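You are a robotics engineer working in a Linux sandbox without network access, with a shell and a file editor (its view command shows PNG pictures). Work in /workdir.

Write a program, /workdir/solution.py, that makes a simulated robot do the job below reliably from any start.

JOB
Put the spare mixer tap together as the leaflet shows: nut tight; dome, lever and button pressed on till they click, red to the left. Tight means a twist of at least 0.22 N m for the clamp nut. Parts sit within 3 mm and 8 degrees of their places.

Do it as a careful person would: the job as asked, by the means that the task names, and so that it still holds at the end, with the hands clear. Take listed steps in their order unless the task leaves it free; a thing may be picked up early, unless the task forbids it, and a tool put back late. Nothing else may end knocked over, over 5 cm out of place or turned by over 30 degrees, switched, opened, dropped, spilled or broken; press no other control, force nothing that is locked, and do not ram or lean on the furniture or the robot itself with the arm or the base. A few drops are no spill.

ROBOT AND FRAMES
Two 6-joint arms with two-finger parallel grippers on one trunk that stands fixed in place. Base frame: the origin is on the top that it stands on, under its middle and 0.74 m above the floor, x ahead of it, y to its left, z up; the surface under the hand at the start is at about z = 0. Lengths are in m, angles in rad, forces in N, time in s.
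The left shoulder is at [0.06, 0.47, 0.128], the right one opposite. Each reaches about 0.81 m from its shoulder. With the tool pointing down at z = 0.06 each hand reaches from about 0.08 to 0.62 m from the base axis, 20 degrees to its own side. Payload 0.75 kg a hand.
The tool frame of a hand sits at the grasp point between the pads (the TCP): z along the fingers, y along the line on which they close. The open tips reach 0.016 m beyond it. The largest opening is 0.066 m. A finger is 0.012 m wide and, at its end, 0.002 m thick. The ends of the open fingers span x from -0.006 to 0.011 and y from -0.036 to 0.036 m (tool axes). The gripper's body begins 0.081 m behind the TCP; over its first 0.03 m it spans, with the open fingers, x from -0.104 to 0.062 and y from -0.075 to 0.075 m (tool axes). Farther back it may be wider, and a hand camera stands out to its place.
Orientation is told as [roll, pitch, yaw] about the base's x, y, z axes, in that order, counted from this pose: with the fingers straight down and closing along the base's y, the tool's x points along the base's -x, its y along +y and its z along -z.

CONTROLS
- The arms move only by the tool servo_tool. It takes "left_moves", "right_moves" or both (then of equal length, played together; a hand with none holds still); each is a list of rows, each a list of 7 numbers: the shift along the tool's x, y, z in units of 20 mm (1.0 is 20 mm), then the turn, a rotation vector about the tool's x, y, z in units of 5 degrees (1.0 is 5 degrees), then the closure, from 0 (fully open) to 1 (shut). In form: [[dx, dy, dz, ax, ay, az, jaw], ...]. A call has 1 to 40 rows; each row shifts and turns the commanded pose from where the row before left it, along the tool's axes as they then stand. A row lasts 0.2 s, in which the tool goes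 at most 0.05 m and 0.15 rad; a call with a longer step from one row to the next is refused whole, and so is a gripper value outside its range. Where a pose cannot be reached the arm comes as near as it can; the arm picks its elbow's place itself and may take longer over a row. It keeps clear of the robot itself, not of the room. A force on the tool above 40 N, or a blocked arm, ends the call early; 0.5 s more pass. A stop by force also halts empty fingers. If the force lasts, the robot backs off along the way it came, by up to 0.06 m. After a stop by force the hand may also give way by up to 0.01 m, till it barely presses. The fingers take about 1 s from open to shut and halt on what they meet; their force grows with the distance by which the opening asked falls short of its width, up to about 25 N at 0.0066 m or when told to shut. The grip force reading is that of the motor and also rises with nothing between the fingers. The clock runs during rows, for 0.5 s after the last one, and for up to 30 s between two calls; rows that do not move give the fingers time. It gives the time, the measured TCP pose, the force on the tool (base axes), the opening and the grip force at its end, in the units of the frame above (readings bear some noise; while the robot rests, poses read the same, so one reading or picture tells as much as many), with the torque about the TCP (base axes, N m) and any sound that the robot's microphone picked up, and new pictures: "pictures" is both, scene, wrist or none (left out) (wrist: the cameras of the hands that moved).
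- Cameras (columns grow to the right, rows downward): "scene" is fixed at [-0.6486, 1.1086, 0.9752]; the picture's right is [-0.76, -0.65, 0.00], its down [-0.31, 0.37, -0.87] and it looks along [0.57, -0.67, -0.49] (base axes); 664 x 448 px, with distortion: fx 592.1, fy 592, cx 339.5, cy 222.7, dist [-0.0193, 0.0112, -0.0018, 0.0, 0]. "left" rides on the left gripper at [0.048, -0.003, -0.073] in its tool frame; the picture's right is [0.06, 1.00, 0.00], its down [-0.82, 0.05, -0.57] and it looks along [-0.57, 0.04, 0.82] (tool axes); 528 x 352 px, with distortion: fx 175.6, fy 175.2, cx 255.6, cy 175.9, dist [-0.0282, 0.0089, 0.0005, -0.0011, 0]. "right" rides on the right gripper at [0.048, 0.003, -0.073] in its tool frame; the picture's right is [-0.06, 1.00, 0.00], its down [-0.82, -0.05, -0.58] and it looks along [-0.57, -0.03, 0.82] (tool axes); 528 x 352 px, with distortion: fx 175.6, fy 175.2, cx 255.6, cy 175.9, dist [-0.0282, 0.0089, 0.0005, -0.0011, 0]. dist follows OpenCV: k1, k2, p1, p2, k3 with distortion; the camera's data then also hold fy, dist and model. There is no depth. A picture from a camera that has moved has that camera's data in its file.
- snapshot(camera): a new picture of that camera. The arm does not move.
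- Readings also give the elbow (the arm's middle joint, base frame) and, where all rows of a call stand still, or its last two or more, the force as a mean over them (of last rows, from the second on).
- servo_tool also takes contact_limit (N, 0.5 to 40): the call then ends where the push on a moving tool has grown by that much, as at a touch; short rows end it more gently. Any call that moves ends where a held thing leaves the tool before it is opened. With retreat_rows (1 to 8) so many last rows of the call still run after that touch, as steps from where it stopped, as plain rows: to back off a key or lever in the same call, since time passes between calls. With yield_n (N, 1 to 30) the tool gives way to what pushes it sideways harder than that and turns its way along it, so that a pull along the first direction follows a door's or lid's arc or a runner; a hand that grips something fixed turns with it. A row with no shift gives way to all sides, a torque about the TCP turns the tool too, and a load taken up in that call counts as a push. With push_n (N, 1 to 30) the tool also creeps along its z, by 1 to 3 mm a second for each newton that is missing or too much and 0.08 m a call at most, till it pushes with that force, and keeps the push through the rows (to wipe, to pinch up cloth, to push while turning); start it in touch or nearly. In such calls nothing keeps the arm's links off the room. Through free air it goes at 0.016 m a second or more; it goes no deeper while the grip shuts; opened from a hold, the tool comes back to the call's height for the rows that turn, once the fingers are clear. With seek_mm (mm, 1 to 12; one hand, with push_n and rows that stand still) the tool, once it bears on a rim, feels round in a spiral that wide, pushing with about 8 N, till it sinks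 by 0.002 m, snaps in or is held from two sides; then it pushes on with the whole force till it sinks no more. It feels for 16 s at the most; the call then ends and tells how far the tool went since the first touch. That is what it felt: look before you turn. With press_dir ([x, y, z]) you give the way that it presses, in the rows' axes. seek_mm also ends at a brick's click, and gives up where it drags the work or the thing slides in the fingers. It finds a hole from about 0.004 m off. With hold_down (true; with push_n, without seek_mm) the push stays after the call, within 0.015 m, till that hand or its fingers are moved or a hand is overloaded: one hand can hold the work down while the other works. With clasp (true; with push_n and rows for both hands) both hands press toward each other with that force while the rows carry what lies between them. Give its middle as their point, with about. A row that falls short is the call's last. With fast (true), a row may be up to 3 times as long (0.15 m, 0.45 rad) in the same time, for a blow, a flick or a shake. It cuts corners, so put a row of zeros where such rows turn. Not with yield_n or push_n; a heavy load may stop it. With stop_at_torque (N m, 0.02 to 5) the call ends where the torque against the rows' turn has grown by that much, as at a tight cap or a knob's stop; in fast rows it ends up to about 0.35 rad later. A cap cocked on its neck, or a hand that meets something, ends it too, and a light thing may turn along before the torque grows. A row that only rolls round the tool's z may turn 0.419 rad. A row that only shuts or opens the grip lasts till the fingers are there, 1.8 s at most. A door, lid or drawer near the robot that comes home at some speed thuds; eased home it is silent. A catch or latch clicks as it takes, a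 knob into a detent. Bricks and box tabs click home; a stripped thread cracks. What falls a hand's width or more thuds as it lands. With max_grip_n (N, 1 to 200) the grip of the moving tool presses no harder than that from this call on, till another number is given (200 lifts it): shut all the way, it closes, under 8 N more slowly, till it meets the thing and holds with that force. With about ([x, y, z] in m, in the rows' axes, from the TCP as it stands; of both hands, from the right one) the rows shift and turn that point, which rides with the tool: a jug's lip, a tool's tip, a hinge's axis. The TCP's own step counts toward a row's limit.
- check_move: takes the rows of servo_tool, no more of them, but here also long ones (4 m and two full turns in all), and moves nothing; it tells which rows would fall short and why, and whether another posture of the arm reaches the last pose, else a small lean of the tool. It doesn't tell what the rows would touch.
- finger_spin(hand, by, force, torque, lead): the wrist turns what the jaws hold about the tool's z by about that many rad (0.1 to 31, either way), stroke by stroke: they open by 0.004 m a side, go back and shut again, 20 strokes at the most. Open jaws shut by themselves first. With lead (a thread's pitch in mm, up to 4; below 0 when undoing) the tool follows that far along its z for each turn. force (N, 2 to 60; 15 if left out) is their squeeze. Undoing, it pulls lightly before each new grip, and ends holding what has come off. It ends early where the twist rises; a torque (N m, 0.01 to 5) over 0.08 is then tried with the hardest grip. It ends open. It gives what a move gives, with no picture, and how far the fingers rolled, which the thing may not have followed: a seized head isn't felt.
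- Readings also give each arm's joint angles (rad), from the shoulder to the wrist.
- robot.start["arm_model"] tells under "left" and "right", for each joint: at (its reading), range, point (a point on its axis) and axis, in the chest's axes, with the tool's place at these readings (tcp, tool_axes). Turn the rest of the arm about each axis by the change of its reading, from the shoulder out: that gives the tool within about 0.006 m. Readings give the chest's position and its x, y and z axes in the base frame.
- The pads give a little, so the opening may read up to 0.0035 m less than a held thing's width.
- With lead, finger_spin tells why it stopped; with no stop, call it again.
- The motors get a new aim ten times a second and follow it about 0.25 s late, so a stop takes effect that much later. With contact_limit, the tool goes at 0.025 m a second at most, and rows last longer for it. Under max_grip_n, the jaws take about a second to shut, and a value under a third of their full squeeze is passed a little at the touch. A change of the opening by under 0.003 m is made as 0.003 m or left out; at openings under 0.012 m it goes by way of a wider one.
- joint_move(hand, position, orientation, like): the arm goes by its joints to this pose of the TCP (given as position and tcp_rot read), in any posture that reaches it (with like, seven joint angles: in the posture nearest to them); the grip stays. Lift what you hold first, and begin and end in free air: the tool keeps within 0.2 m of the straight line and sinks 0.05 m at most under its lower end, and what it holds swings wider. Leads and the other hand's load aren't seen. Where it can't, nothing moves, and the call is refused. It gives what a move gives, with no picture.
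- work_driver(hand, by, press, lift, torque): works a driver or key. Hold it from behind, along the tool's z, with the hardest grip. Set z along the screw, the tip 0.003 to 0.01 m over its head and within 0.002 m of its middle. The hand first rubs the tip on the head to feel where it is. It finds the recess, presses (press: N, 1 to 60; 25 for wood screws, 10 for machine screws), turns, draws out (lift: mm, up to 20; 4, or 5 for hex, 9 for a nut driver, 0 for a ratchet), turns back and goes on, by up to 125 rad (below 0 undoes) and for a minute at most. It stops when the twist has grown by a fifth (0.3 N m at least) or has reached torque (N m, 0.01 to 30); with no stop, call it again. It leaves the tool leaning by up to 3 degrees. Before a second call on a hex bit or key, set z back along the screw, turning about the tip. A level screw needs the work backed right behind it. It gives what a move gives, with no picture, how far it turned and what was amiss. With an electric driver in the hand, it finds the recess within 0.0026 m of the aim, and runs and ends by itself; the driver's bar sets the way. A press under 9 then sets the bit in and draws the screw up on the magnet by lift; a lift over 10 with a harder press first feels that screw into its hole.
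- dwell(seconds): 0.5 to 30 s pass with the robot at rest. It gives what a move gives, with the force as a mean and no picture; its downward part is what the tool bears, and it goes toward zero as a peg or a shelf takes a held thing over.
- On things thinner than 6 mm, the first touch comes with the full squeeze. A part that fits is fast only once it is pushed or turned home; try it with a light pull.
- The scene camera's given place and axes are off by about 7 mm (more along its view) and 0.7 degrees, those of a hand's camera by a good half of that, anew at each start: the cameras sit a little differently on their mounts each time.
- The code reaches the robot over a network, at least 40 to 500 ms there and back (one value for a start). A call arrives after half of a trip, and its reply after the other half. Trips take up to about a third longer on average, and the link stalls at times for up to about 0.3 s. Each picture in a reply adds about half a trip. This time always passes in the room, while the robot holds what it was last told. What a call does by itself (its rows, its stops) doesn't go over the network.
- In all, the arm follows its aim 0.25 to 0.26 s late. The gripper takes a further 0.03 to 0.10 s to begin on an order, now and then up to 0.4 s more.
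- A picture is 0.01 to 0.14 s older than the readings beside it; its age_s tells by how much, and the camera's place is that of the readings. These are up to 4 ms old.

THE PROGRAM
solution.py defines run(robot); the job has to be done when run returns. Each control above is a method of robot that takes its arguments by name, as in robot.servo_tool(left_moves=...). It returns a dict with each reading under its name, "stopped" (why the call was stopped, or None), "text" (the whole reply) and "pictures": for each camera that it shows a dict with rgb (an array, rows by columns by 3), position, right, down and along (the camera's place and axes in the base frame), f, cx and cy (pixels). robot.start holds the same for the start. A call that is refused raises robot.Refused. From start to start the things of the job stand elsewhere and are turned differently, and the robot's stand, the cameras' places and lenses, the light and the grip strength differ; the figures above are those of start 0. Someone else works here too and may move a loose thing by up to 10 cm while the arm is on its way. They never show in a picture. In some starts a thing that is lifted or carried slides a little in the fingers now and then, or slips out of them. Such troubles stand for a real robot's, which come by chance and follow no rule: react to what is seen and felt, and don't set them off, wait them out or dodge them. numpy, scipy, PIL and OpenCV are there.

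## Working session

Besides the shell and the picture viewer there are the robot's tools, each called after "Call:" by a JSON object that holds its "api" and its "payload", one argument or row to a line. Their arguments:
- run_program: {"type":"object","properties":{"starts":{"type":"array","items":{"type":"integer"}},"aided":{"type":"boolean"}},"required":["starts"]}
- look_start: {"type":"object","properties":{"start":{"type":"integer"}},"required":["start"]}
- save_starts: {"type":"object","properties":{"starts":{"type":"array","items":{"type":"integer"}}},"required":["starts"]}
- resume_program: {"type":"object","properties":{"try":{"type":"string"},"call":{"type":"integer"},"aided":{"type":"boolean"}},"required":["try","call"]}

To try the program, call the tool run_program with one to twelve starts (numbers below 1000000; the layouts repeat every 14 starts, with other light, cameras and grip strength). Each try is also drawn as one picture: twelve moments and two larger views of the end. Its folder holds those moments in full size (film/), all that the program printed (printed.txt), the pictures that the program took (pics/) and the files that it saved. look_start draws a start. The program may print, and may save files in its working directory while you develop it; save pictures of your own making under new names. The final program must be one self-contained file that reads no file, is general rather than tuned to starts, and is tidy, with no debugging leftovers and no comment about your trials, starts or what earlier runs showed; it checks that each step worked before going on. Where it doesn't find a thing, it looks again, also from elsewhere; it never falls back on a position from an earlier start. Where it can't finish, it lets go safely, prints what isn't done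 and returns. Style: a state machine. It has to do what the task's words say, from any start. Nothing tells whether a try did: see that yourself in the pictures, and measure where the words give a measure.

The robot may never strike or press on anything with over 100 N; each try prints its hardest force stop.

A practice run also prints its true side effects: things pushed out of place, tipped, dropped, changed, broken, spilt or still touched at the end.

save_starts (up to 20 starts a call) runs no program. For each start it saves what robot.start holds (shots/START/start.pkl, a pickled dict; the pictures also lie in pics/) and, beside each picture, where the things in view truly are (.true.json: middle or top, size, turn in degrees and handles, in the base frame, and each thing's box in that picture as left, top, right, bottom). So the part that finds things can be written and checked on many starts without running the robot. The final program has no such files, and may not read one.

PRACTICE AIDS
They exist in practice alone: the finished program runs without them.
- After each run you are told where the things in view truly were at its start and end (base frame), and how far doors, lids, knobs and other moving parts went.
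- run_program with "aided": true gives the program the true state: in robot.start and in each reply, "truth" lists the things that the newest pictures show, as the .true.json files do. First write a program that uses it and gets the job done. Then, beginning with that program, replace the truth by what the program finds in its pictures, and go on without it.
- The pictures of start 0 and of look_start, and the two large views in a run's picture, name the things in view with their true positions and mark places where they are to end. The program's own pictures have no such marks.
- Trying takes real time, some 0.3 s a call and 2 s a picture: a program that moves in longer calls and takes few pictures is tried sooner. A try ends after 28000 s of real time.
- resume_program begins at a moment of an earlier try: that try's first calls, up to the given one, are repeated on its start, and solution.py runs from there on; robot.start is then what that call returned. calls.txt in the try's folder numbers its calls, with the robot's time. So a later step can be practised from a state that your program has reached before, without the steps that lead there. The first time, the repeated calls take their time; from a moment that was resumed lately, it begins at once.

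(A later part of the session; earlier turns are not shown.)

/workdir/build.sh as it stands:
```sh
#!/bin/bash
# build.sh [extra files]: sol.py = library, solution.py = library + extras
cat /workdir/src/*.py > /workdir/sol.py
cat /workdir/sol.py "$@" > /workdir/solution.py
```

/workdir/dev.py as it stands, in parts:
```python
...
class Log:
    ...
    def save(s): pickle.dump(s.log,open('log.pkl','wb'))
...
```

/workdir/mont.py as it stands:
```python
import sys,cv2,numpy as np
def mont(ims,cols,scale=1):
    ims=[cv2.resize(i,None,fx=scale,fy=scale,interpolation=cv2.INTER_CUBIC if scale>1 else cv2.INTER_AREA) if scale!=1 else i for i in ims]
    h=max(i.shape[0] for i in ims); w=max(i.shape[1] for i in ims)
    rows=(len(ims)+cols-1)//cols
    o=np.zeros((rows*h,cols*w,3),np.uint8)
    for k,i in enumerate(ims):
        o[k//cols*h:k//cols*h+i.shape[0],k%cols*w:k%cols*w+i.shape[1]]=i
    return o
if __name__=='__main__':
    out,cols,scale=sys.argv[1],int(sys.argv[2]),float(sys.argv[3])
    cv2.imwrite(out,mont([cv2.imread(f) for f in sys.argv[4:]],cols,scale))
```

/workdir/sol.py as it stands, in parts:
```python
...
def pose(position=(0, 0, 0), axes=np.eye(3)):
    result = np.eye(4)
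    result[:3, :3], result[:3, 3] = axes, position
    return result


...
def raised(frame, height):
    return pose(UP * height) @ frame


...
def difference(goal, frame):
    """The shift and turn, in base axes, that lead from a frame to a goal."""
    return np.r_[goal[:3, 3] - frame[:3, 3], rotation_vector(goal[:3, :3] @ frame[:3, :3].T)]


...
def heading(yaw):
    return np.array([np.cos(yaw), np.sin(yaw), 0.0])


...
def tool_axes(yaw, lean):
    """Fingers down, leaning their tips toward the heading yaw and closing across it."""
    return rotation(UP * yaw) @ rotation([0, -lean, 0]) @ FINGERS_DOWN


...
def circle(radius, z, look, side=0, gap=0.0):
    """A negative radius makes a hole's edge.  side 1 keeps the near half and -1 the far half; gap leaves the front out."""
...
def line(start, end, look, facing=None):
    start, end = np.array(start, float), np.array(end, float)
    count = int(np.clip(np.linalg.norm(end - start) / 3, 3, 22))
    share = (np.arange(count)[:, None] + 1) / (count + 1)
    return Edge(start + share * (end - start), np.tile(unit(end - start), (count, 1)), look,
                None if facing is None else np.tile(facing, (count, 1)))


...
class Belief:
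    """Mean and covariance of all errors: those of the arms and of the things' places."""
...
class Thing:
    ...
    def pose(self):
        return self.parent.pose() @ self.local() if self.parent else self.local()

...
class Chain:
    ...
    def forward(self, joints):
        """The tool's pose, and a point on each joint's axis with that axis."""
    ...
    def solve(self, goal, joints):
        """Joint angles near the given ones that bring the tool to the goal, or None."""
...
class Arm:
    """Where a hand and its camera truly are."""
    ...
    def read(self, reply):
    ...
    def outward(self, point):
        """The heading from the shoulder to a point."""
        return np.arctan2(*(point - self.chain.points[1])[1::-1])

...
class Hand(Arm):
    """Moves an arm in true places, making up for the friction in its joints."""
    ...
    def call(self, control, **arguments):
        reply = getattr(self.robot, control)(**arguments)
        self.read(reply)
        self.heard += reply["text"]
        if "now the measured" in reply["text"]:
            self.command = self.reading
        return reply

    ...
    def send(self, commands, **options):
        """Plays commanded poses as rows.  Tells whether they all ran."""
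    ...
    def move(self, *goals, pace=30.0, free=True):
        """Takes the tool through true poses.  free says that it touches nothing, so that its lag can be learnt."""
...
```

```bash
cd /workdir; grep -v look runs/008_start0/printed.txt | sed -n '1,62p' | cut -c1-190
```

```text
1 r err [-1.95 -2.37  2.14  0.56 -0.48  0.13] sense [-1 -1  1 -1  1 -1] lead [ 1.6   8.8  -6.83 -0.81  1.16  3.29] play [ 2.5 19.  10.   2.5  4.5  3.2]
2 l err [ 1.41  0.14  2.36 -0.12 -0.29  0.25] sense [-1 -1  1  1 -1 -1] lead [ 1.78 -2.87  2.39  1.63 -1.82 -2.41] play [ 2.5 19.  10.   2.5  4.5  3.2]
3 l err [-0.88  0.05  0.86 -0.2  -0.06 -0.21] sense [ 1  1  1  1 -1 -1] lead [ 1.18 -1.03 -0.15  1.06 -0.68 -0.02] play [ 1.9  20.84 10.    2.5   4.5   3.2 ]
5 l err [ 0.06 -0.03  0.62 -0.08 -0.3  -0.18] sense [ 1 -1  1 -1 -1  1] lead [ 0.1   0.77 -0.3   4.15 -0.31 -0.91] play [ 1.9  20.84 10.    2.5   4.5   3.2 ]
7 l err [ 0.49 -0.45 -2.3   0.18  0.1   0.1 ] sense [-1  1 -1  1  1  1] lead [ 1.51 -4.41  0.11  3.63  1.66 -0.31] play [ 1.9  20.84 10.    2.5   4.5   3.2 ]
9 l err [-0.94  0.85  3.29 -0.26 -0.64  0.18] sense [ 1 -1  1 -1 -1  1] lead [ -3.25   7.16  -3.15  16.65   0.53 -14.26] play [ 1.9  20.84 10.    2.5   4.5   3.2 ]
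11 l err [-1.06 -0.49 -3.83  0.61  0.67 -0.12] sense [ 1  1 -1 -1  1  1] lead [-3.22 -2.57 -1.15 10.48 -0.4  -8.89] play [ 1.9  20.84 10.    2.5   4.5   3.2 ]
13 l err [-0.69 -1.03 -0.43  0.03  0.27 -0.3 ] sense [-1  1 -1  1  1  1] lead [-2.06 -4.95 -0.32  7.24 -0.49 -1.13] play [ 1.9  20.84 10.    2.5   4.5   3.2 ]
16 l err [ 0.61 -0.79 -0.98 -0.48  0.39  0.35] sense [-1  1 -1  1  1 -1] lead [ 1.1  -7.52  0.4  -1.42  2.27 -0.8 ] play [ 1.9  20.84 10.    2.5   4.5   3.2 ]
17 l err [-0.52  0.77  1.08 -0.02  0.46  0.04] sense [ 1  1  1 -1 -1 -1] lead [ 2.1  -8.2   1.72 -3.11 -1.43 -0.21] play [ 2.9  20.84 11.32  4.19  8.1   3.2 ]
19 l err [-1.39  0.76  1.47 -0.07 -0.25 -0.55] sense [ 1 -1  1 -1 -1  1] lead [ 0.19 -3.6  -3.02 -2.    0.87  2.76] play [ 2.9  20.84 11.32  4.19  8.1   3.2 ]
21 l err [-0.58 -1.27 -0.18  0.05  0.28  0.03] sense [ 1  1 -1  1  1  1] lead [-0.32 -6.62  0.39 -4.65 -2.02  2.89] play [ 2.9  20.84 11.32  4.19  8.1   3.2 ]
23 l err [ 0.01  1.27  2.63 -0.09 -0.14  0.28] sense [-1 -1  1 -1 -1  1] lead [ 1.16 -1.21  0.51 -3.96 -5.31  1.04] play [ 2.9  20.84 11.32  4.19  8.1   3.2 ]
25 l err [ 1.07  0.04 -1.36  0.21  0.12  0.1 ] sense [ 1  1 -1 -1  1  1] lead [ 2.26 -6.17  4.45 -4.01 -7.52  1.99] play [ 2.9  20.84 11.32  4.19  8.1   3.2 ]
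27 l err [-0.93  0.46 -0.6   0.1  -0.11 -0.05] sense [-1  1 -1  1  1  1] lead [ 1.   -4.7   0.44 -2.53 -4.16  1.18] play [ 2.9  20.84 11.32  4.19  8.1   3.2 ]
30 l err [-0.18 -0.25 -1.49 -0.32  0.43  0.39] sense [-1  1 -1  1  1 -1] lead [ 3.95 -8.39  0.15 -8.53 -3.88  1.61] play [ 2.9  20.84 11.32  4.19  8.1   3.2 ]
31 l err [-0.6   0.2  -0.88  0.05  0.15 -0.18] sense [ 1  1  1 -1 -1 -1] lead [ 3.79 -9.34 -0.53 -8.3  -4.07  3.73] play [ 2.74 20.84 10.64  3.96  8.1   3.2 ]
33 l err [ 0.24  0.9   2.12 -0.1  -0.65 -0.27] sense [ 1 -1  1 -1 -1  1] lead [ 3.12 -1.88 -6.03 -5.75  2.26  5.23] play [ 2.74 20.84 10.64  3.96  8.1   3.2 ]
35 l err [-0.31 -2.27 -0.82 -0.12  0.24  0.08] sense [ 1  1 -1  1  1  1] lead [ 1.6  -6.15 -1.94 -9.12  0.48  4.69] play [ 2.74 20.84 10.64  3.96  8.1   3.2 ]
37 l err [-0.18  1.83  2.96 -0.13 -0.31  0.17] sense [-1 -1  1 -1 -1  1] lead [ 5.09  2.38 -3.69 -9.86 -1.52  6.86] play [ 2.74 20.84 10.64  3.96  8.1   3.2 ]
39 l err [ 0.53 -0.35 -1.87  0.23  0.35  0.08] sense [ 1  1 -1 -1  1  1] lead [  5.73  -4.89   2.31 -10.99  -6.53   9.06] play [ 2.74 20.84 10.64  3.96  8.1   3.2 ]
41 l err [-0.29 -0.16 -0.85  0.07 -0.    0.02] sense [-1  1 -1  1  1  1] lead [ 4.72 -6.13  1.29 -9.99 -4.31  7.54] play [ 2.74 20.84 10.64  3.96  8.1   3.2 ]
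44 l err [-0.66  1.99  2.59 -0.38 -0.84  0.45] sense [-1 -1  1  1  1 -1] lead [14.98  9.87 -2.78 -8.99 -4.63 11.9 ] play [ 2.74 20.84 10.64  3.96  8.1   3.2 ]
45 l err [-0.19 -1.27 -3.01  0.17  0.14 -0.32] sense [ 1  1  1  1 -1 -1] lead [ 8.23  1.54 -5.11 -8.57  3.79 10.62] play [ 2.74 20.84 10.64  3.96  8.1   3.2 ]
47 l err [ 1.23  1.33  2.49 -0.52 -1.03 -0.06] sense [ 1 -1  1 -1 -1  1] lead [14.39 17.54 -7.92 -5.96  5.93 16.48] play [ 2.74 20.84 10.64  3.96  8.1   3.2 ]
49 l err [-1.25 -1.85 -0.92  0.54  0.9  -0.11] sense [ 1  1 -1  1  1  1] lead [ 8.01  3.2  -1.96 -8.31 -0.04 11.89] play [ 2.74 20.84 10.64  3.96  8.1   3.2 ]
51 l err [ 1.32  1.87  2.06 -0.72 -0.83 -0.25] sense [-1 -1  1 -1 -1 -1] lead [ 24.01  18.76  -3.79 -24.31   1.34  27.89] play [ 2.74 20.84 10.64  3.96  8.1   3.2 ]
53 l err [ 1.79 -0.08 -2.14  1.06 -0.53 -0.56] sense [ 1  1 -1 -1  1  1] lead [13.86  4.67 -3.66 -8.31  4.45 16.24] play [ 2.74 20.84 10.64  3.96  8.1   3.2 ]
55 l err [-0.3  -0.16 -0.47  0.53  0.38 -0.24] sense [-1  1 -1  1  1  1] lead [ 9.31 -2.66 -0.56 -5.44 -0.15 13.58] play [ 2.74 20.84 10.64  3.96  8.1   3.2 ]
57 l err [-3.56 -1.15 -1.29  0.34  0.49  0.5 ] sense [ 1  1 -1  1  1 -1] lead [ 2.16 -4.36  0.1  -2.13 -6.42 -2.42] play [ 2.74 20.84 10.64  3.96  8.1   3.2 ]
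58 l err [-0.32  0.78 -2.97  0.35 -0.08 -0.35] sense [ 1  1 -1 -1  1  1] lead [ 1.73 -4.66 -6.5  -0.23 -3.1   2.12] play [ 2.74 20.84 10.64  3.96  8.1   3.2 ]
59 l err [-0.34 -1.87  0.47 -0.18  0.01  0.07] sense [ 1  1  1  1 -1  1] lead [ 0.08 -7.47 -3.82 -0.47 -3.37 -0.55] play [ 2.74 20.84 13.32  3.72  8.1   3.2 ]
60 l err [ 0.53  1.02 -3.72  0.07  0.06  0.09] sense [-1  1  1  1 -1 -1] lead [  0.84  -8.14 -12.43  -0.69   4.66  -0.43] play [ 1.97 20.84 13.32  3.72  8.1   3.08]
61 l err [ 1.97 -2.41  5.27 -0.62 -0.35 -0.31] sense [ 1  1 -1  1 -1 -1] lead [ 1.55 -8.53 -6.2  -3.28  2.51  6.22] play [ 2.68 20.84  7.08  3.72  8.1   3.08]
62 l err [ 1.39  0.78  1.7  -0.19 -0.49  0.11] sense [ 1 -1  1 -1 -1  1] lead [ 2.21 -6.3  -8.22 -0.7   7.98  5.32] play [ 2.68 18.61  5.06  1.14  8.1   2.18]
63 l err [-0.93  2.9   0.32  0.57  0.23  0.14] sense [ 1  1 -1  1  1 -1] lead [ 2.6  -4.65 -9.52  0.27  3.36  4.39] play [ 2.68 20.27  6.35  2.11  3.49  3.11]
65 l err [ 0.1   1.77 -4.31  0.54  0.07 -0.08] sense [ 1  1 -1 -1  1  1] lead [  3.29  -5.25 -18.32   1.36   5.82   5.41] play [ 2.68 20.27  6.35  1.03  3.49  4.13]
66 l err [ 1.28 -1.61  4.22 -0.25 -0.19  0.35] sense [-1  1  1  1 -1  1] lead [  3.06  -7.21 -11.55   2.54   2.13  -0.3 ] play [ 2.91 20.27 13.13  2.21  7.17  4.13]
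67 l err [-0.42 -1.46  0.71 -0.17  0.02 -0.4 ] sense [ 1  1  1  1 -1 -1] lead [ 2.81 -8.69 -7.62 -0.98  1.58  2.68] play [ 2.66 20.27 13.13  2.21  7.17  1.28]
68 l err [ 0.38 -0.38  0.48 -0.15 -0.11 -0.12] sense [-1  1  1 -1 -1  1] lead [ 2.99 -8.25 -7.63 -1.28  3.8   3.83] play [ 2.47 20.27 13.13  2.51  7.17  2.44]
69 l err [-0.73  2.52 -0.32  0.83  0.25 -0.15] sense [ 1 -1  1 -1  1  1] lead [ 3.1  -8.42 -5.26  0.97 -3.1   6.04] play [ 2.58 20.45 13.13  2.51  1.8   2.44]
70 l err [-0.06  0.56 -1.51  0.14  0.18  0.3 ] sense [-1 -1  1  1 -1  1] lead [ 3.24 -9.5  -6.87  1.08 -3.23  1.84] play [ 2.44 20.45 13.13  2.63  1.94  2.44]
72 l err [ 1.49 -1.5   1.2  -0.45 -0.42  0.13] sense [ 1  1 -1 -1  1 -1] lead [ 3.23 -9.45 -6.23  2.21  0.3   0.98] play [ 2.42 20.49 12.49  1.5   5.47  3.29]
73 l err [-0.91 -0.34 -1.39  0.17  0.09  0.07] sense [-1  1  1  1 -1 -1] lead [  2.37 -11.07  -6.42   2.71  -0.09  -1.77] play [ 3.28 20.49 12.3   2.    5.86  3.29]
74 l err [-0.66 -0.31  1.25  0.08  0.03  0.06] sense [-1  1  1  1 -1 -1] lead [  0.99 -11.07  -2.78   3.66  -4.93  -4.21] play [ 3.28 20.49 12.3   2.    5.86  3.29]
75 l err [ 1.58  0.02  0.46  0.04 -0.11 -0.01] sense [-1 -1  1  1 -1 -1] lead [  2.66 -11.99   1.41   4.59  -6.87  -2.32] play [ 3.28 21.41 12.3   2.    5.86  3.29]
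76 l err [-0.1   0.52  0.31 -0.32 -0.08  0.01] sense [-1  1 -1  1  1 -1] lead [ 3.51 -9.73 -2.36  2.8  -3.14 -1.34] play [ 3.28 23.67 16.08  2.    8.1   3.29]
77 l err [-0.55 -1.72  1.26 -0.36 -0.24 -0.05] sense [ 1  1 -1 -1  1  1] lead [ 2.39 -8.73 -2.01  3.24  1.5  -2.23] play [ 2.15 23.67 16.08  1.56  8.1   2.4 ]
79 l err [-0.84  0.32  3.39  0.02 -0.31  0.04] sense [-1 -1 -1  1  1 -1] lead [ 1.15 -6.64 -0.04  5.59 -2.71 -3.59] play [ 3.39 21.58 16.08  3.91  8.1   3.76]
80 l err [-3.55  2.27 -0.06 -0.93 -0.27 -0.24] sense [-1 -1  1  1  1 -1] lead [  3.27   9.36 -14.44  -1.44   3.98   3.13] play [ 3.39 21.58 16.08  3.91  8.1   3.76]
81 r err [ 2.07  2.72 -2.61 -0.02 -0.12  0.16] sense [ 1  1 -1 -1 -1  1] lead [ 1.52 -1.32 -1.    1.27  6.28  3.74] play [ 2.5 19.  10.   2.5  4.5  3.2]
82 r err [-1.43 -2.62 -1.33 -0.57 -0.2  -0.28] sense [ 1  1  1 -1 -1  1] lead [-0.98 -0.31 -4.75  5.51  5.56 -5.07] play [ 2.5  19.    6.26  2.5   4.5   3.2 ]
84 r err [ 0.67  1.02  2.59  0.36 -0.24 -0.24] sense [-1 -1  1  1 -1 -1] lead [-0.79  3.78 -1.87  3.92  3.71 -7.41] play [ 2.5  19.    6.26  2.5   4.5   3.2 ]
86 r err [ 1.08 -1.12 -2.64 -0.4   0.49  0.01] sense [-1  1 -1 -1  1 -1] lead [ 2.24 -3.27 -1.32  3.61  1.22 -4.34] play [ 2.5  19.    6.26  2.5   4.5   3.2 ]
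88 r err [-0.61  1.04  4.    0.65 -0.78  0.37] sense [-1 -1  1  1 -1 -1] lead [-2.44  7.78 -1.38  7.97  2.02 -7.55] play [ 2.5  19.    6.26  2.5   4.5   3.2 ]
90 r err [-1.34  0.54 -3.59 -0.01  0.99  0.2 ] sense [-1  1 -1  1  1 -1] lead [ 1.21 -2.43 -1.5  -2.98 -0.07  1.25] play [ 2.5  19.    6.26  2.5   4.5   3.2 ]
92 r err [ 0.22 -0.88 -0.05 -0.38 -0.08 -0.22] sense [ 1  1 -1 -1  1 -1] lead [ 1.48 -6.53  1.91  0.36 -4.81 -2.94] play [ 2.5  19.    6.26  2.5   4.5   3.2 ]
95 r err [-0.61 -0.21 -0.23  0.4   0.09  0.36] sense [-1  1 -1 -1  1  1] lead [ 0.09 -3.28 -2.13 -1.43  0.82  1.35] play [ 2.5  19.    6.26  2.5   4.5   3.2 ]
96 r err [ 0.71  1.44  0.55  0.3   0.01 -0.13] sense [ 1  1  1 -1 -1  1] lead [ 0.42 -4.67  0.2  -4.55  0.66  1.48] play [ 2.83 19.    8.59  2.5   4.66  3.2 ]
98 r err [ 0.27 -1.36  1.54 -0.06 -0.52 -0.29] sense [-1 -1  1  1 -1 -1] lead [ 0.3   1.01 -3.12 -1.09  3.67 -3.54] play [ 2.83 19.    8.59  2.5   4.66  3.2 ]
100 r err [ 0.5  -0.5  -1.65 -0.01  0.54  0.03] sense [-1  1 -1  1  1 -1] lead [ 3.05 -4.91  0.71 -5.49 -0.43  0.53] play [ 2.83 19.    8.59  2.5   4.66  3.2 ]
102 r err [-0.4  -0.74  2.22  0.09 -0.47  0.4 ] sense [-1 -1  1 -1 -1 -1] lead [ 2.56  2.3   0.57 -1.95 -3.93  2.16] play [ 2.83 19.    8.59  2.5   4.66  3.2 ]
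```

```bash
cd /workdir; cat > x2.py <<'EOF'
def run(robot):
    robot=Log(robot)
    try: run2(robot)
    finally: robot.save()
def run2(robot):
    B=Belief(); h=Hand(robot,'left',B); D=[]
    c=np.array([340,0,0.]); g=pose((340,0,150),tool_axes(h.outward(c),.35)); h.move(raised(g,30)); h.move(g)
    q0=h.joints+h.lead
    def cmd(q,n=1,hold=0,tag=0):
        a=h.chain.solve(h.command,h.joints)
        h.send([h.chain.forward(a+(q-a)*(i+1)/n)[0] for i in range(n)]+[h.chain.forward(q)[0]]*hold); D.append((tag,n,hold,q-q0,h.joints-q0))
    P=Hand.PLAY
    for k in list(np.arange(1,2.6,.25))+list(np.arange(2.25,-2.6,-.25))+list(np.arange(-2.25,2.6,.25)): cmd(q0+k*P,tag=1)
    for n in (1,3,6):
        for k in (-.5,-1.5,-1.5,1.0,1.5,1.5,-1,-1,1,2.5):
            cmd(q0+k*P,n,tag=2)
    rng=np.random.default_rng(0); k=np.zeros(6)
    for i in range(50):
        k=np.clip(k+rng.normal(size=6)*1.5,-3,3); cmd(q0+k*P,int(rng.choice([1,4])),tag=3)
    pickle.dump(D,open('D.pkl','wb'))
EOF
./build.sh dev.py x2.py
```

```text
(no output)
```

Call:
{"api": "run_program", "payload": {
  "starts": [0],
  "aided": true
}}

```text
start 0: the program ran to its end; ended at 141 s after 129 calls; force stops 0; side effects: none; picture: runs/009_start0/film.png
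truly, at the start (base frame, m): tap body middle [0.352, -0.004, 0.054], turned -153.0 degrees; base seal middle [0.241, 0.176, 0.014], turned -89.0 degrees; chrome plinth middle [0.249, -0.229, 0.009], turned -91.0 degrees; bearing ring middle [0.329, 0.177, 0.015], turned -89.0 degrees; swivel spout middle [0.36, 0.266, 0.033], turned -89.0 degrees; bearing ring middle [0.417, 0.179, 0.015], turned -89.0 degrees; tap cartridge middle [0.422, -0.32, 0.036], turned -91.0 degrees; clamp nut middle [0.337, -0.23, 0.012], turned -91.0 degrees; chrome dome middle [0.425, -0.232, 0.015], turned -91.0 degrees; tap lever middle [0.288, -0.318, 0.018], turned -91.0 degrees; index button middle [0.2, 0.373, 0.006], turned -87.0 degrees; green tray middle [0.328, 0.221, 0.013], turned -89.0 degrees; yellow tray middle [0.336, -0.274, 0.006], turned -91.0 degrees; tap leaflet middle [0.607, 0.014, 0.133], turned -90.0 degrees
truly, at the end (base frame, m): tap body middle [0.352, -0.004, 0.054], turned -153.0 degrees; base seal middle [0.241, 0.176, 0.014], turned -89.0 degrees; chrome plinth middle [0.249, -0.229, 0.009], turned -91.0 degrees; bearing ring middle [0.329, 0.177, 0.015], turned -89.0 degrees; swivel spout middle [0.36, 0.266, 0.033], turned -89.0 degrees; bearing ring middle [0.417, 0.179, 0.015], turned -89.0 degrees; tap cartridge middle [0.422, -0.32, 0.036], turned -91.0 degrees; clamp nut middle [0.337, -0.23, 0.012], turned -91.0 degrees; chrome dome middle [0.425, -0.232, 0.015], turned -91.0 degrees; tap lever middle [0.288, -0.318, 0.018], turned -91.0 degrees; index button middle [0.2, 0.373, 0.006], turned -87.0 degrees; yellow tray middle [0.336, -0.274, 0.006], turned -91.0 degrees; tap leaflet middle [0.607, 0.014, 0.133], turned -90.0 degrees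; green tray middle [0.328, 0.221, 0.013], turned -89.0 degrees
```

```bash
cd /workdir; cat > plot.py <<'EOF'
import numpy as np,cv2
def plot(series,w=520,h=400,title=''):
    im=np.full((h,w,3),255,np.uint8); A=np.vstack([np.c_[s[0],s[1]] for s in series]); lo,hi=A.min(0),A.max(0); hi=np.maximum(hi,lo+1e-9)
    f=lambda x,y:(int(40+(x-lo[0])/(hi[0]-lo[0])*(w-55)),int(h-25-(y-lo[1])/(hi[1]-lo[1])*(h-50)))
    for ax in (0,1):
        st=10**np.floor(np.log10((hi[ax]-lo[ax])/2)); st*=2 if (hi[ax]-lo[ax])/st>10 else 1
        for v in np.arange(np.ceil(lo[ax]/st)*st,hi[ax],st):
            a,b=(f(v,lo[1]),f(v,hi[1])) if ax==0 else (f(lo[0],v),f(hi[0],v)); cv2.line(im,a,b,(225,225,225)); cv2.putText(im,f'{v:.3g}',(a[0]-8,h-8) if ax==0 else (2,a[1]+4),0,.36,(0,0,0))
    for s,c in zip(series,[(200,0,0),(0,0,220),(0,150,0),(0,140,200),(150,0,150),(0,0,0)]*3):
        P=[f(x,y) for x,y in zip(s[0],s[1])]
        for p in P: cv2.circle(im,p,2,c,-1)
        if len(s)<3:
            for a,b in zip(P,P[1:]): cv2.line(im,a,b,c,1,cv2.LINE_AA)
    cv2.putText(im,title,(45,15),0,.5,(0,0,0)); return im
EOF
python3 - <<'EOF'
import pickle,numpy as np,cv2
from plot import plot
from mont import mont
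D=pickle.load(open('runs/009_start0/D.pkl','rb')); tag=np.array([d[0] for d in D]); C=np.array([d[3] for d in D])*1e3; Q=np.array([d[4] for d in D])*1e3
ims=[plot([(C[tag==t,j],Q[tag==t,j]) for t in (1,2)],title=f'j{j}') for j in range(6)]+[plot([(C[tag==t,j],Q[tag==t,j]) for t in (3,)],title=f'j{j}') for j in (0,1,2)]
cv2.imwrite('v/a.png',mont(ims,3))
EOF
```

```text
(no output)
```

View /workdir/v/a.png

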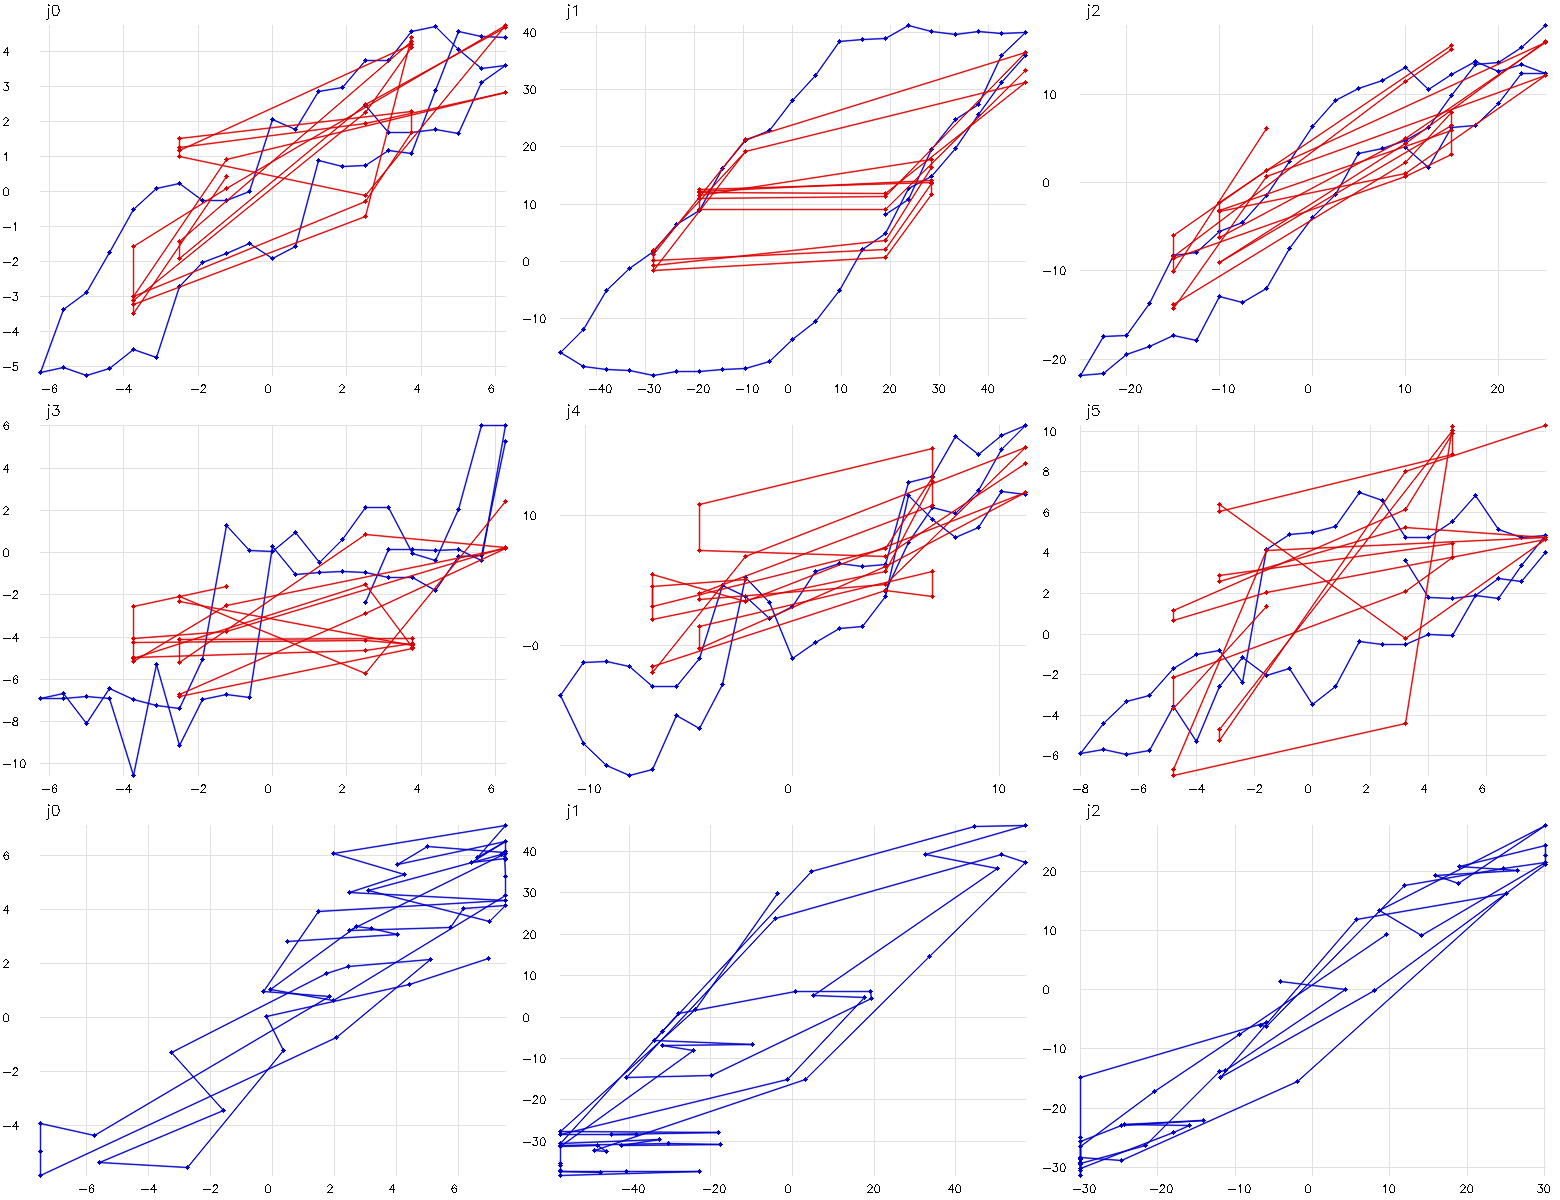

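```bash
cd /workdir; python3 - <<'EOF'
import pickle,numpy as np,cv2
from plot import plot
from mont import mont
np.set_printoptions(precision=1,suppress=True,linewidth=220)
D=pickle.load(open('runs/009_start0/D.pkl','rb')); tag=np.array([d[0] for d in D]); C=np.array([d[3] for d in D])*1e3; Q=np.array([d[4] for d in D])*1e3
L=pickle.load(open('runs/009_start0/log.pkl','rb'))[3:]
J=np.array([e[2]['left_joint angles'] for e in L])[:,[0,1,3,4,5,6]]*1e3; J-=(J-Q).mean(0)
print((J-Q).std(0))
for i in list(range(0,47)): print(i,C[i],J[i],Q[i]-J[i],L[i][2]['time_s'],L[i][2]['left_force'])
EOF
```

```text
[0.6 0.8 1.2 1.  1.2 1.2]
0 [ 2.5 19.  10.   2.5  4.5  3.2] [ 2.4  8.9  1.8 -2.3  5.2  2.2] [-0.  -0.7  2.2 -0.  -1.   1.4] 4.9 [-1.1, 2.9, 1.0]
1 [ 3.1 23.7 12.5  3.1  5.6  4. ] [ 2.4 10.9  3.8 -0.3  7.2  2.2] [-0.8 -0.1 -2.1  0.5  0.7 -0.4] 5.8 [1.6, -2.2, 4.5]
2 [ 3.7 28.5 15.   3.8  6.8  4.8] [ 2.4 18.9  6.8 -0.3  8.2  2.2] [-0.8  0.7 -0.6  0.5  2.4 -0.4] 6.5 [-1.6, 4.4, 0.8]
3 [ 4.4 33.2 17.5  4.4  7.9  5.6] [ 2.4 24.9  6.8 -0.3 10.2  2.2] [-0.7 -0.2 -0.3  0.4 -0.  -0.3] 7.4 [0.3, 1.0, 3.6]
4 [ 5.  38.  20.   5.   9.   6.4] [ 2.4 25.9 10.8 -0.3 10.2  4.2] [-0.8  1.6 -1.8  0.5  1.7 -2.5] 8.2 [1.5, -1.0, 5.3]
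5 [ 5.6 42.8 22.5  5.6 10.1  7.2] [ 4.4 36.9 12.8 -0.3 15.2  4.2] [-1.3 -0.9 -0.4 -0.1 -0.1 -0.8] 9.0 [-3.3, 7.2, -1.0]
6 [ 6.3 47.5 25.   6.2 11.2  8. ] [ 4.4 39.9 12.8  4.7 15.2  4.2] [-0.8  0.1 -0.4  1.3  1.8  0.7] 9.8 [-2.0, 4.9, 1.6]
7 [ 5.6 42.8 22.5  5.6 10.1  7.2] [ 4.4 39.9 12.8  4.7 15.2  4.2] [-1.  -0.1  0.6  1.4  1.   0.6] 10.6 [3.5, -5.6, 4.8]
8 [ 5.  38.  20.   5.   9.   6.4] [ 4.4 39.9 12.8  0.7 14.2  4.2] [-0.4  0.2 -0.2  1.4  0.5  0.9] 11.4 [4.5, -5.7, 4.0]
9 [ 4.4 33.2 17.5  4.4  7.9  5.6] [ 4.4 39.9 12.8  0.7 17.2  6.2] [ 0.3 -0.3  0.9 -1.1 -1.1  0.6] 12.3 [-1.5, 1.9, -1.5]
10 [ 3.7 28.5 15.   3.8  6.8  4.8] [ 4.4 39.9 12.8  0.7 12.2  6.2] [ 0.1  0.3 -0.6 -0.7  0.8 -0.6] 13.2 [-2.3, 4.3, -3.6]
11 [ 3.1 23.7 12.5  3.1  5.6  4. ] [ 4.4 39.9 12.8  0.7 10.2  6.2] [-0.7  1.4 -2.3  1.5  2.4 -1.4] 14.0 [2.8, -6.9, -0.1]
12 [ 2.5 19.  10.   2.5  4.5  3.2] [ 4.4 39.9 12.8  0.7  7.2  6.2] [-0.7 -0.9  0.3  1.4 -0.9 -1.5] 14.8 [4.4, -6.8, -1.1]
13 [ 1.9 14.2  7.5  1.9  3.4  2.4] [ 2.4 37.9 10.8  0.7  7.2  6.2] [ 0.5  0.9  0.7 -0.1 -1.1  0.4] 15.6 [-3.3, 3.4, -7.8]
14 [1.2 9.5 5.  1.3 2.3 1.6] [ 2.4 37.9 10.8  0.7  7.2  6.2] [ 0.4  0.5 -0.1 -1.2 -0.9  0.8] 16.4 [1.4, -2.4, -5.6]
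15 [0.6 4.7 2.5 0.6 1.1 0.8] [ 2.4 32.9  8.8  0.7  7.2  6.2] [-0.7 -0.5  0.5  0.3 -1.5 -0.9] 17.2 [1.9, -4.0, -4.5]
16 [0. 0. 0. 0. 0. 0.] [ 2.4 27.9  5.8  0.7  5.2  6.2] [-0.4  0.1  0.5 -0.6 -2.2 -1.2] 18.1 [4.0, -8.3, -2.0]
17 [-0.6 -4.7 -2.5 -0.6 -1.1 -0.8] [ 0.4 22.9  1.8  0.7  3.2  4.2] [-0.5 -0.   0.6 -0.6 -1.1  0.7] 18.9 [5.2, -8.8, -1.7]
18 [-1.2 -9.5 -5.  -1.2 -2.3 -1.6] [ 0.4 20.9 -3.2  0.7  5.2  4.2] [-0.7  0.1  1.8  0.6 -1.4 -0. ] 19.7 [-1.6, 1.7, -8.7]
19 [ -1.9 -14.2  -7.5  -1.9  -3.4  -2.4] [ 0.4 15.9 -3.2 -5.3  3.2 -0.8] [-0.7  0.3 -1.3  0.3  1.4 -1.6] 20.5 [2.1, -2.0, -4.9]
20 [ -2.5 -19.  -10.   -2.5  -4.5  -3.2] [ 0.4  8.9 -3.2 -5.3 -1.8 -0.8] [-0.2 -0.  -2.4 -2.1  0.8 -0. ] 21.4 [6.5, -10.6, -1.2]
21 [ -3.1 -23.7 -12.5  -3.1  -5.6  -4. ] [ 0.4  6.9 -8.2 -7.3 -1.8 -0.8] [-0.4 -0.5  0.3  0.  -1.3 -0.2] 22.1 [-1.9, 2.8, -8.8]
22 [ -3.7 -28.5 -15.   -3.8  -6.8  -4.8] [ -1.6   1.9 -10.2  -7.3  -1.8  -0.8] [ 1.  -0.2  2.   0.3 -1.3 -0.9] 23.0 [1.4, -2.6, -5.2]
23 [ -4.4 -33.2 -17.5  -4.4  -7.9  -5.6] [ -1.6  -2.1 -14.2  -7.3  -1.8  -2.8] [-0.2  0.7  0.5  0.9  0.2 -0.2] 23.8 [1.7, -1.1, -6.9]
24 [ -5.  -38.  -20.   -5.   -9.   -6.4] [ -2.6  -5.1 -17.2  -7.3  -1.8  -4.8] [-0.3 -0.  -0.1 -0.8  0.6  1.5] 24.6 [-1.3, -0.4, -7.1]
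25 [ -5.6 -42.8 -22.5  -5.6 -10.1  -7.2] [ -2.6 -12.1 -17.2  -7.3  -1.8  -4.8] [-0.8  0.2 -0.2  0.6  0.5  0.4] 25.4 [0.2, -1.5, -5.4]
26 [ -6.3 -47.5 -25.   -6.2 -11.2  -8. ] [ -4.6 -16.1 -22.2  -7.3  -3.8  -4.8] [-0.6  0.1  0.4  0.4 -0.  -1.1] 26.2 [3.4, -7.0, -3.3]
27 [ -5.6 -42.8 -22.5  -5.6 -10.1  -7.2] [ -4.6 -19.1 -22.2  -7.3  -6.8  -4.8] [-0.5  0.6  0.6  0.4 -0.7 -0.9] 27.1 [7.3, -12.2, -0.5]
28 [ -5.  -38.  -20.   -5.   -9.   -6.4] [ -4.6 -19.1 -21.2  -7.3  -8.8  -4.8] [-0.7  0.   1.8  0.5 -0.4 -1.1] 27.9 [10.6, -17.7, 6.1]
29 [ -4.4 -33.2 -17.5  -4.4  -7.9  -5.6] [ -4.6 -19.1 -19.2  -7.3 -10.8  -4.8] [-0.5 -0.1  0.6  0.4  0.9 -0.9] 28.7 [4.7, -7.7, 0.3]
30 [ -3.7 -28.5 -15.   -3.8  -6.8  -4.8] [ -4.6 -19.1 -19.2 -11.3  -6.8  -4.8] [ 0.  -0.8  1.9  0.8 -2.7  1.2] 29.6 [3.4, -5.1, -0.9]
31 [ -3.1 -23.7 -12.5  -3.1  -5.6  -4. ] [ -4.6 -19.1 -17.2  -5.3  -5.8  -4.8] [-0.2 -0.3 -0.7  0.   0.4 -0.5] 30.5 [0.4, -2.3, -0.1]
32 [ -2.5 -19.  -10.   -2.5  -4.5  -3.2] [ -2.6 -19.1 -14.2  -9.3  -5.8  -4.8] [-0.2 -0.3  1.2  0.2 -0.6  2.2] 31.4 [4.6, -6.6, 5.7]
33 [ -1.9 -14.2  -7.5  -1.9  -3.4  -2.4] [ -2.6 -19.1 -14.2  -5.3  -3.8  -2.8] [ 0.5  0.1  0.6 -1.7  0.8  1.7] 32.2 [-0.1, 0.6, 1.3]
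34 [-1.2 -9.5 -5.  -1.2 -2.3 -1.6] [ -1.6 -19.1 -12.2  -5.3   5.2  -2.8] [-0.2  0.2  0.2 -1.4  0.1  0.8] 33.0 [-4.7, 8.3, -0.8]
35 [-0.6 -4.7 -2.5 -0.6 -1.1 -0.8] [ -1.6 -19.1  -7.2  -5.3   1.2  -2.8] [ 0.1  1.6 -0.3 -1.6  2.2  1.1] 33.8 [2.8, -3.5, 7.1]
36 [0. 0. 0. 0. 0. 0.] [ -1.6 -12.1  -5.2  -0.3   0.2  -2.8] [-0.3 -1.6  1.3  0.6 -1.2 -0.7] 34.6 [-1.1, 2.1, 2.1]
37 [0.6 4.7 2.5 0.6 1.1 0.8] [ -1.6 -10.1  -1.2  -2.3   1.2  -2.8] [-0.  -0.4 -0.2  1.3 -0.9  0.2] 35.5 [1.6, -2.9, 6.2]
38 [1.2 9.5 5.  1.3 2.3 1.6] [ 0.4 -5.1  3.8 -2.3  1.2 -0.8] [ 0.4 -0.1 -0.5  1.4  0.1  0.5] 36.4 [-2.7, 3.2, 0.6]
39 [ 1.9 14.2  7.5  1.9  3.4  2.4] [ 0.4  3.9  3.8 -2.3  1.2  1.2] [ 0.3 -1.8  0.   1.4  0.3 -1.7] 37.2 [-2.2, 4.1, 1.5]
40 [ 2.5 19.  10.   2.5  4.5  3.2] [ 0.4  4.9  5.8 -2.3  1.2  1.2] [ 0.3 -0.1 -1.   1.4  2.6 -1.7] 38.0 [2.6, -2.1, 4.5]
41 [ 3.1 23.7 12.5  3.1  5.6  4. ] [ 0.4 11.9  6.8 -2.3 10.2  1.2] [ 0.7  0.8 -0.6  1.1  1.3 -1.2] 38.9 [-4.3, 7.6, -1.3]
42 [ 3.7 28.5 15.   3.8  6.8  4.8] [ 0.4 13.9 12.8 -2.3  7.2  1.2] [ 0.6  1.  -3.   1.1  2.5 -1.3] 39.7 [3.3, -4.6, 6.0]
43 [ 4.4 33.2 17.5  4.4  7.9  5.6] [ 2.4 18.9 12.8 -0.3  8.2  2.2] [ 0.4  0.8  0.6 -1.5  0.1 -0.3] 40.5 [0.5, 0.5, 3.7]
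44 [ 5.  38.  20.   5.   9.   6.4] [ 4.4 25.9 13.8 -0.3  8.2  4.2] [ 0.1 -0.2 -0.2  0.1  0.9 -1.4] 41.3 [-0.5, 1.5, 2.3]
45 [ 5.6 42.8 22.5  5.6 10.1  7.2] [ 4.4 31.9 17.8 -0.3 10.2  4.2] [-0.  -0.6 -2.5  0.2  1.6 -1.6] 42.3 [-2.3, 4.3, 0.3]
46 [ 6.3 47.5 25.   6.2 11.2  8. ] [ 4.4 36.9 17.8  4.7 12.2  4.2] [-0.1 -1.   0.   0.6 -0.6 -0.2] 43.1 [-2.8, 3.9, 1.6]
```

```bash
cd /workdir; python3 - <<'EOF'
import pickle,numpy as np
from sol import *
np.set_printoptions(precision=2,suppress=True,linewidth=220)
L=pickle.load(open('runs/008_start0/log.pkl','rb')); B=Belief(); A={s:Arm(L[0][2],s,B) for s in ('left','right')}
out=[]
for i,(n,k,r,_) in enumerate(L):
    old={s:(a.reading,a.joints) for s,a in A.items()}
    for a in A.values(): a.read(r)
    if k.get('pictures'):
        s='left' if 'left_moves' in k else 'right'; o='right' if s=='left' else 'left'
        d=difference(A[s].reading,old[s][0])*[1,1,1,1e3,1e3,1e3]; d2=difference(A[o].reading,old[o][0])*[1,1,1,1e3,1e3,1e3]; out.append(np.r_[d,d2])
        p=r['pictures'][s]; cam=A[s].reading@A[s].drawn_mount
        if i<50: print(i,d,(A[s].joints-old[s][1])*1e3,'other',d2,'cam',p['position']*1e3-cam[:3,3])
print(np.std(out,0))
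EOF
```

```text
4 [-0.2 -0.4 -1.5  0.   0.   0. ] [ 1.    2.62  1.61  0.41 -4.33  0.05] other [-0.1 -0.1  0.   0.   0.   0. ] cam [-1.05  1.21 -0.42]
6 [-0.6   0.    0.1  -1.21 -1.59  0.02] [ 1.95 -2.16  2.42 -0.92 -2.11  2.39] other [0. 0. 0. 0. 0. 0.] cam [-1.07  1.08 -0.55]
8 [ 0.1  -0.2   0.1   1.7   1.05 -0.  ] [ 0.03  1.83 -2.71  0.04  2.88  0.02] other [0. 0. 0. 0. 0. 0.] cam [-1.13  1.3  -0.53]
10 [-0.2   0.    0.   -1.8   1.    1.13] [-0.19 -0.78  1.1   2.14 -1.38 -0.16] other [-0.1  0.   0.   0.  -0.  -2. ] cam [-0.8   1.08 -0.59]
12 [ 0.1 -0.3  0.1  0.  -0.   4. ] [ 0.24  1.21 -1.9  -0.13  1.47  4.1 ] other [-0.3 -0.2  0.1  0.   0.   0. ] cam [-1.25  0.96 -0.49]
14 [ 0.3   0.3   0.3  -0.42  3.13  5.92] [-2.79 -0.06 -1.06  3.19  2.33  1.73] other [0. 0. 0. 0. 0. 0.] cam [-0.95  0.72 -0.54]
18 [-0.3   0.2  -0.8  -0.13  2.    1.  ] [-0.54  0.34  2.57  1.29 -1.34 -0.08] other [ 0.  -0.1  0.   0.   0.   0. ] cam [-1.02  0.7  -0.63]
20 [-0.2  0.  -0.3  0.   0.   0. ] [ 0.28 -0.19  1.34 -0.01 -1.16  0.29] other [0.  0.  0.1 0.  0.  0. ] cam [-1.01  0.96 -0.67]
22 [ 0.1 -0.1  0.2  0.   0.   0. ] [ 0.02  0.44 -1.46  0.01  1.02  0.03] other [0. 0. 0. 0. 0. 0.] cam [-1.48  1.05 -0.57]
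24 [-0.3   0.3   0.1  -0.48 -3.47 -3.15] [ 0.08 -2.58  4.13 -0.66 -4.54 -3.02] other [0. 0. 0. 0. 0. 0.] cam [-1.32  0.92 -0.65]
26 [ 0.  -0.3 -0.3  0.  -0.   2. ] [ 0.55  1.24 -0.89 -0.22  0.15  2.66] other [-0.1  0.   0.   0.   0.   0. ] cam [-1.18  0.82 -0.58]
28 [ 0.1  -0.1   0.1  -2.12  0.7   0.98] [-0.87 -0.17 -0.05  2.21 -0.6  -0.58] other [0.1 0.  0.2 0.  0.  0. ] cam [-1.28  0.73 -0.66]
32 [ 0.1  0.1 -1.   0.   0.   0. ] [-0.28  1.25  1.44 -0.03 -2.59 -0.81] other [0. 0. 0. 0. 0. 0.] cam [-1.31  0.91 -0.64]
34 [-0.2  0.  -0.1  0.   0.   0. ] [ 0.24 -0.41  0.95 -0.01 -0.55  0.25] other [0. 0. 0. 0. 0. 0.] cam [-1.05  1.01 -0.83]
36 [ 0.   -0.2   0.1  -1.69  0.94  0.53] [-0.47  0.22 -0.7   1.88  0.47 -0.49] other [0. 0. 0. 0. 0. 0.] cam [-1.22  1.4  -0.87]
38 [-0.1   0.1  -0.3  -0.97 -1.75 -0.  ] [-0.11 -0.67  2.64  0.02 -3.97 -0.11] other [0. 0. 0. 0. 0. 0.] cam [-0.93  0.72 -0.33]
40 [ 0.2 -0.2  0.1  0.   0.   0. ] [ 0.12  0.7  -1.38  0.07  0.69 -0.04] other [0. 0. 0. 0. 0. 0.] cam [-1.    0.64 -0.77]
42 [ 0.3  0.1  0.1  0.  -0.   2. ] [-0.54  0.51 -1.12 -0.06  0.6   1.48] other [0. 0. 0. 0. 0. 0.] cam [-0.86  1.05 -0.66]
46 [ 0.1 -0.1 -1.3  0.   0.   0. ] [ 0.24  3.2   2.22  0.33 -5.37 -0.78] other [0. 0. 0. 0. 0. 0.] cam [-1.13  0.99 -0.63]
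48 [-0.2  0.1 -0.1  0.   0.   0. ] [ 0.21 -0.76  0.81 -0.01 -0.04  0.21] other [0. 0. 0. 0. 0. 0.] cam [-0.93  1.02 -0.64]
[0.21 0.2  0.45 1.21 1.07 1.36 0.05 0.04 0.04 0.26 0.17 0.32]
```

```bash
cd /workdir; cat > x2.py <<'EOF'
def run(robot):
    robot=Log(robot)
    try: run2(robot)
    finally: robot.save()
def run2(robot):
    B=Belief(); h=Hand(robot,'left',B); D=[]
    c=np.array([340,0,0.]); g=pose((340,0,150),tool_axes(h.outward(c),.35)); h.move(raised(g,30)); h.move(g)
    q0=h.joints.copy(); r0=h.reading
    def show(t): print(t,difference(h.reading,r0)*[1,1,1,1e3,1e3,1e3],(h.joints-q0)*1e3,robot.last['left_force'],robot.last['time_s'])
    for i in range(5): h.call('dwell',seconds=.5); show('dwell')
    for i in range(6): h.send([h.command]); show('still')
    h.send([h.command]*15); show('still15')
    for i in range(10): h.send([raised(h.command,-.3)]); show('z-.3')
    for i in range(3): h.call('dwell',seconds=.5); show('dwell')
    for i in range(8): h.send([raised(h.command,-2)]); show('z-2'); h.call('dwell',seconds=.5); show('  dwell')
    t=heading(h.outward(c)+np.pi/2)
    for i in range(16): h.send([pose(t*.3)@h.command]); show('tan.3')
    t=heading(h.outward(c))
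    for i in range(24): h.send([pose(t*.4)@h.command]); show('rad.4')
EOF
./build.sh dev.py x2.py
```

```text
(no output)
```

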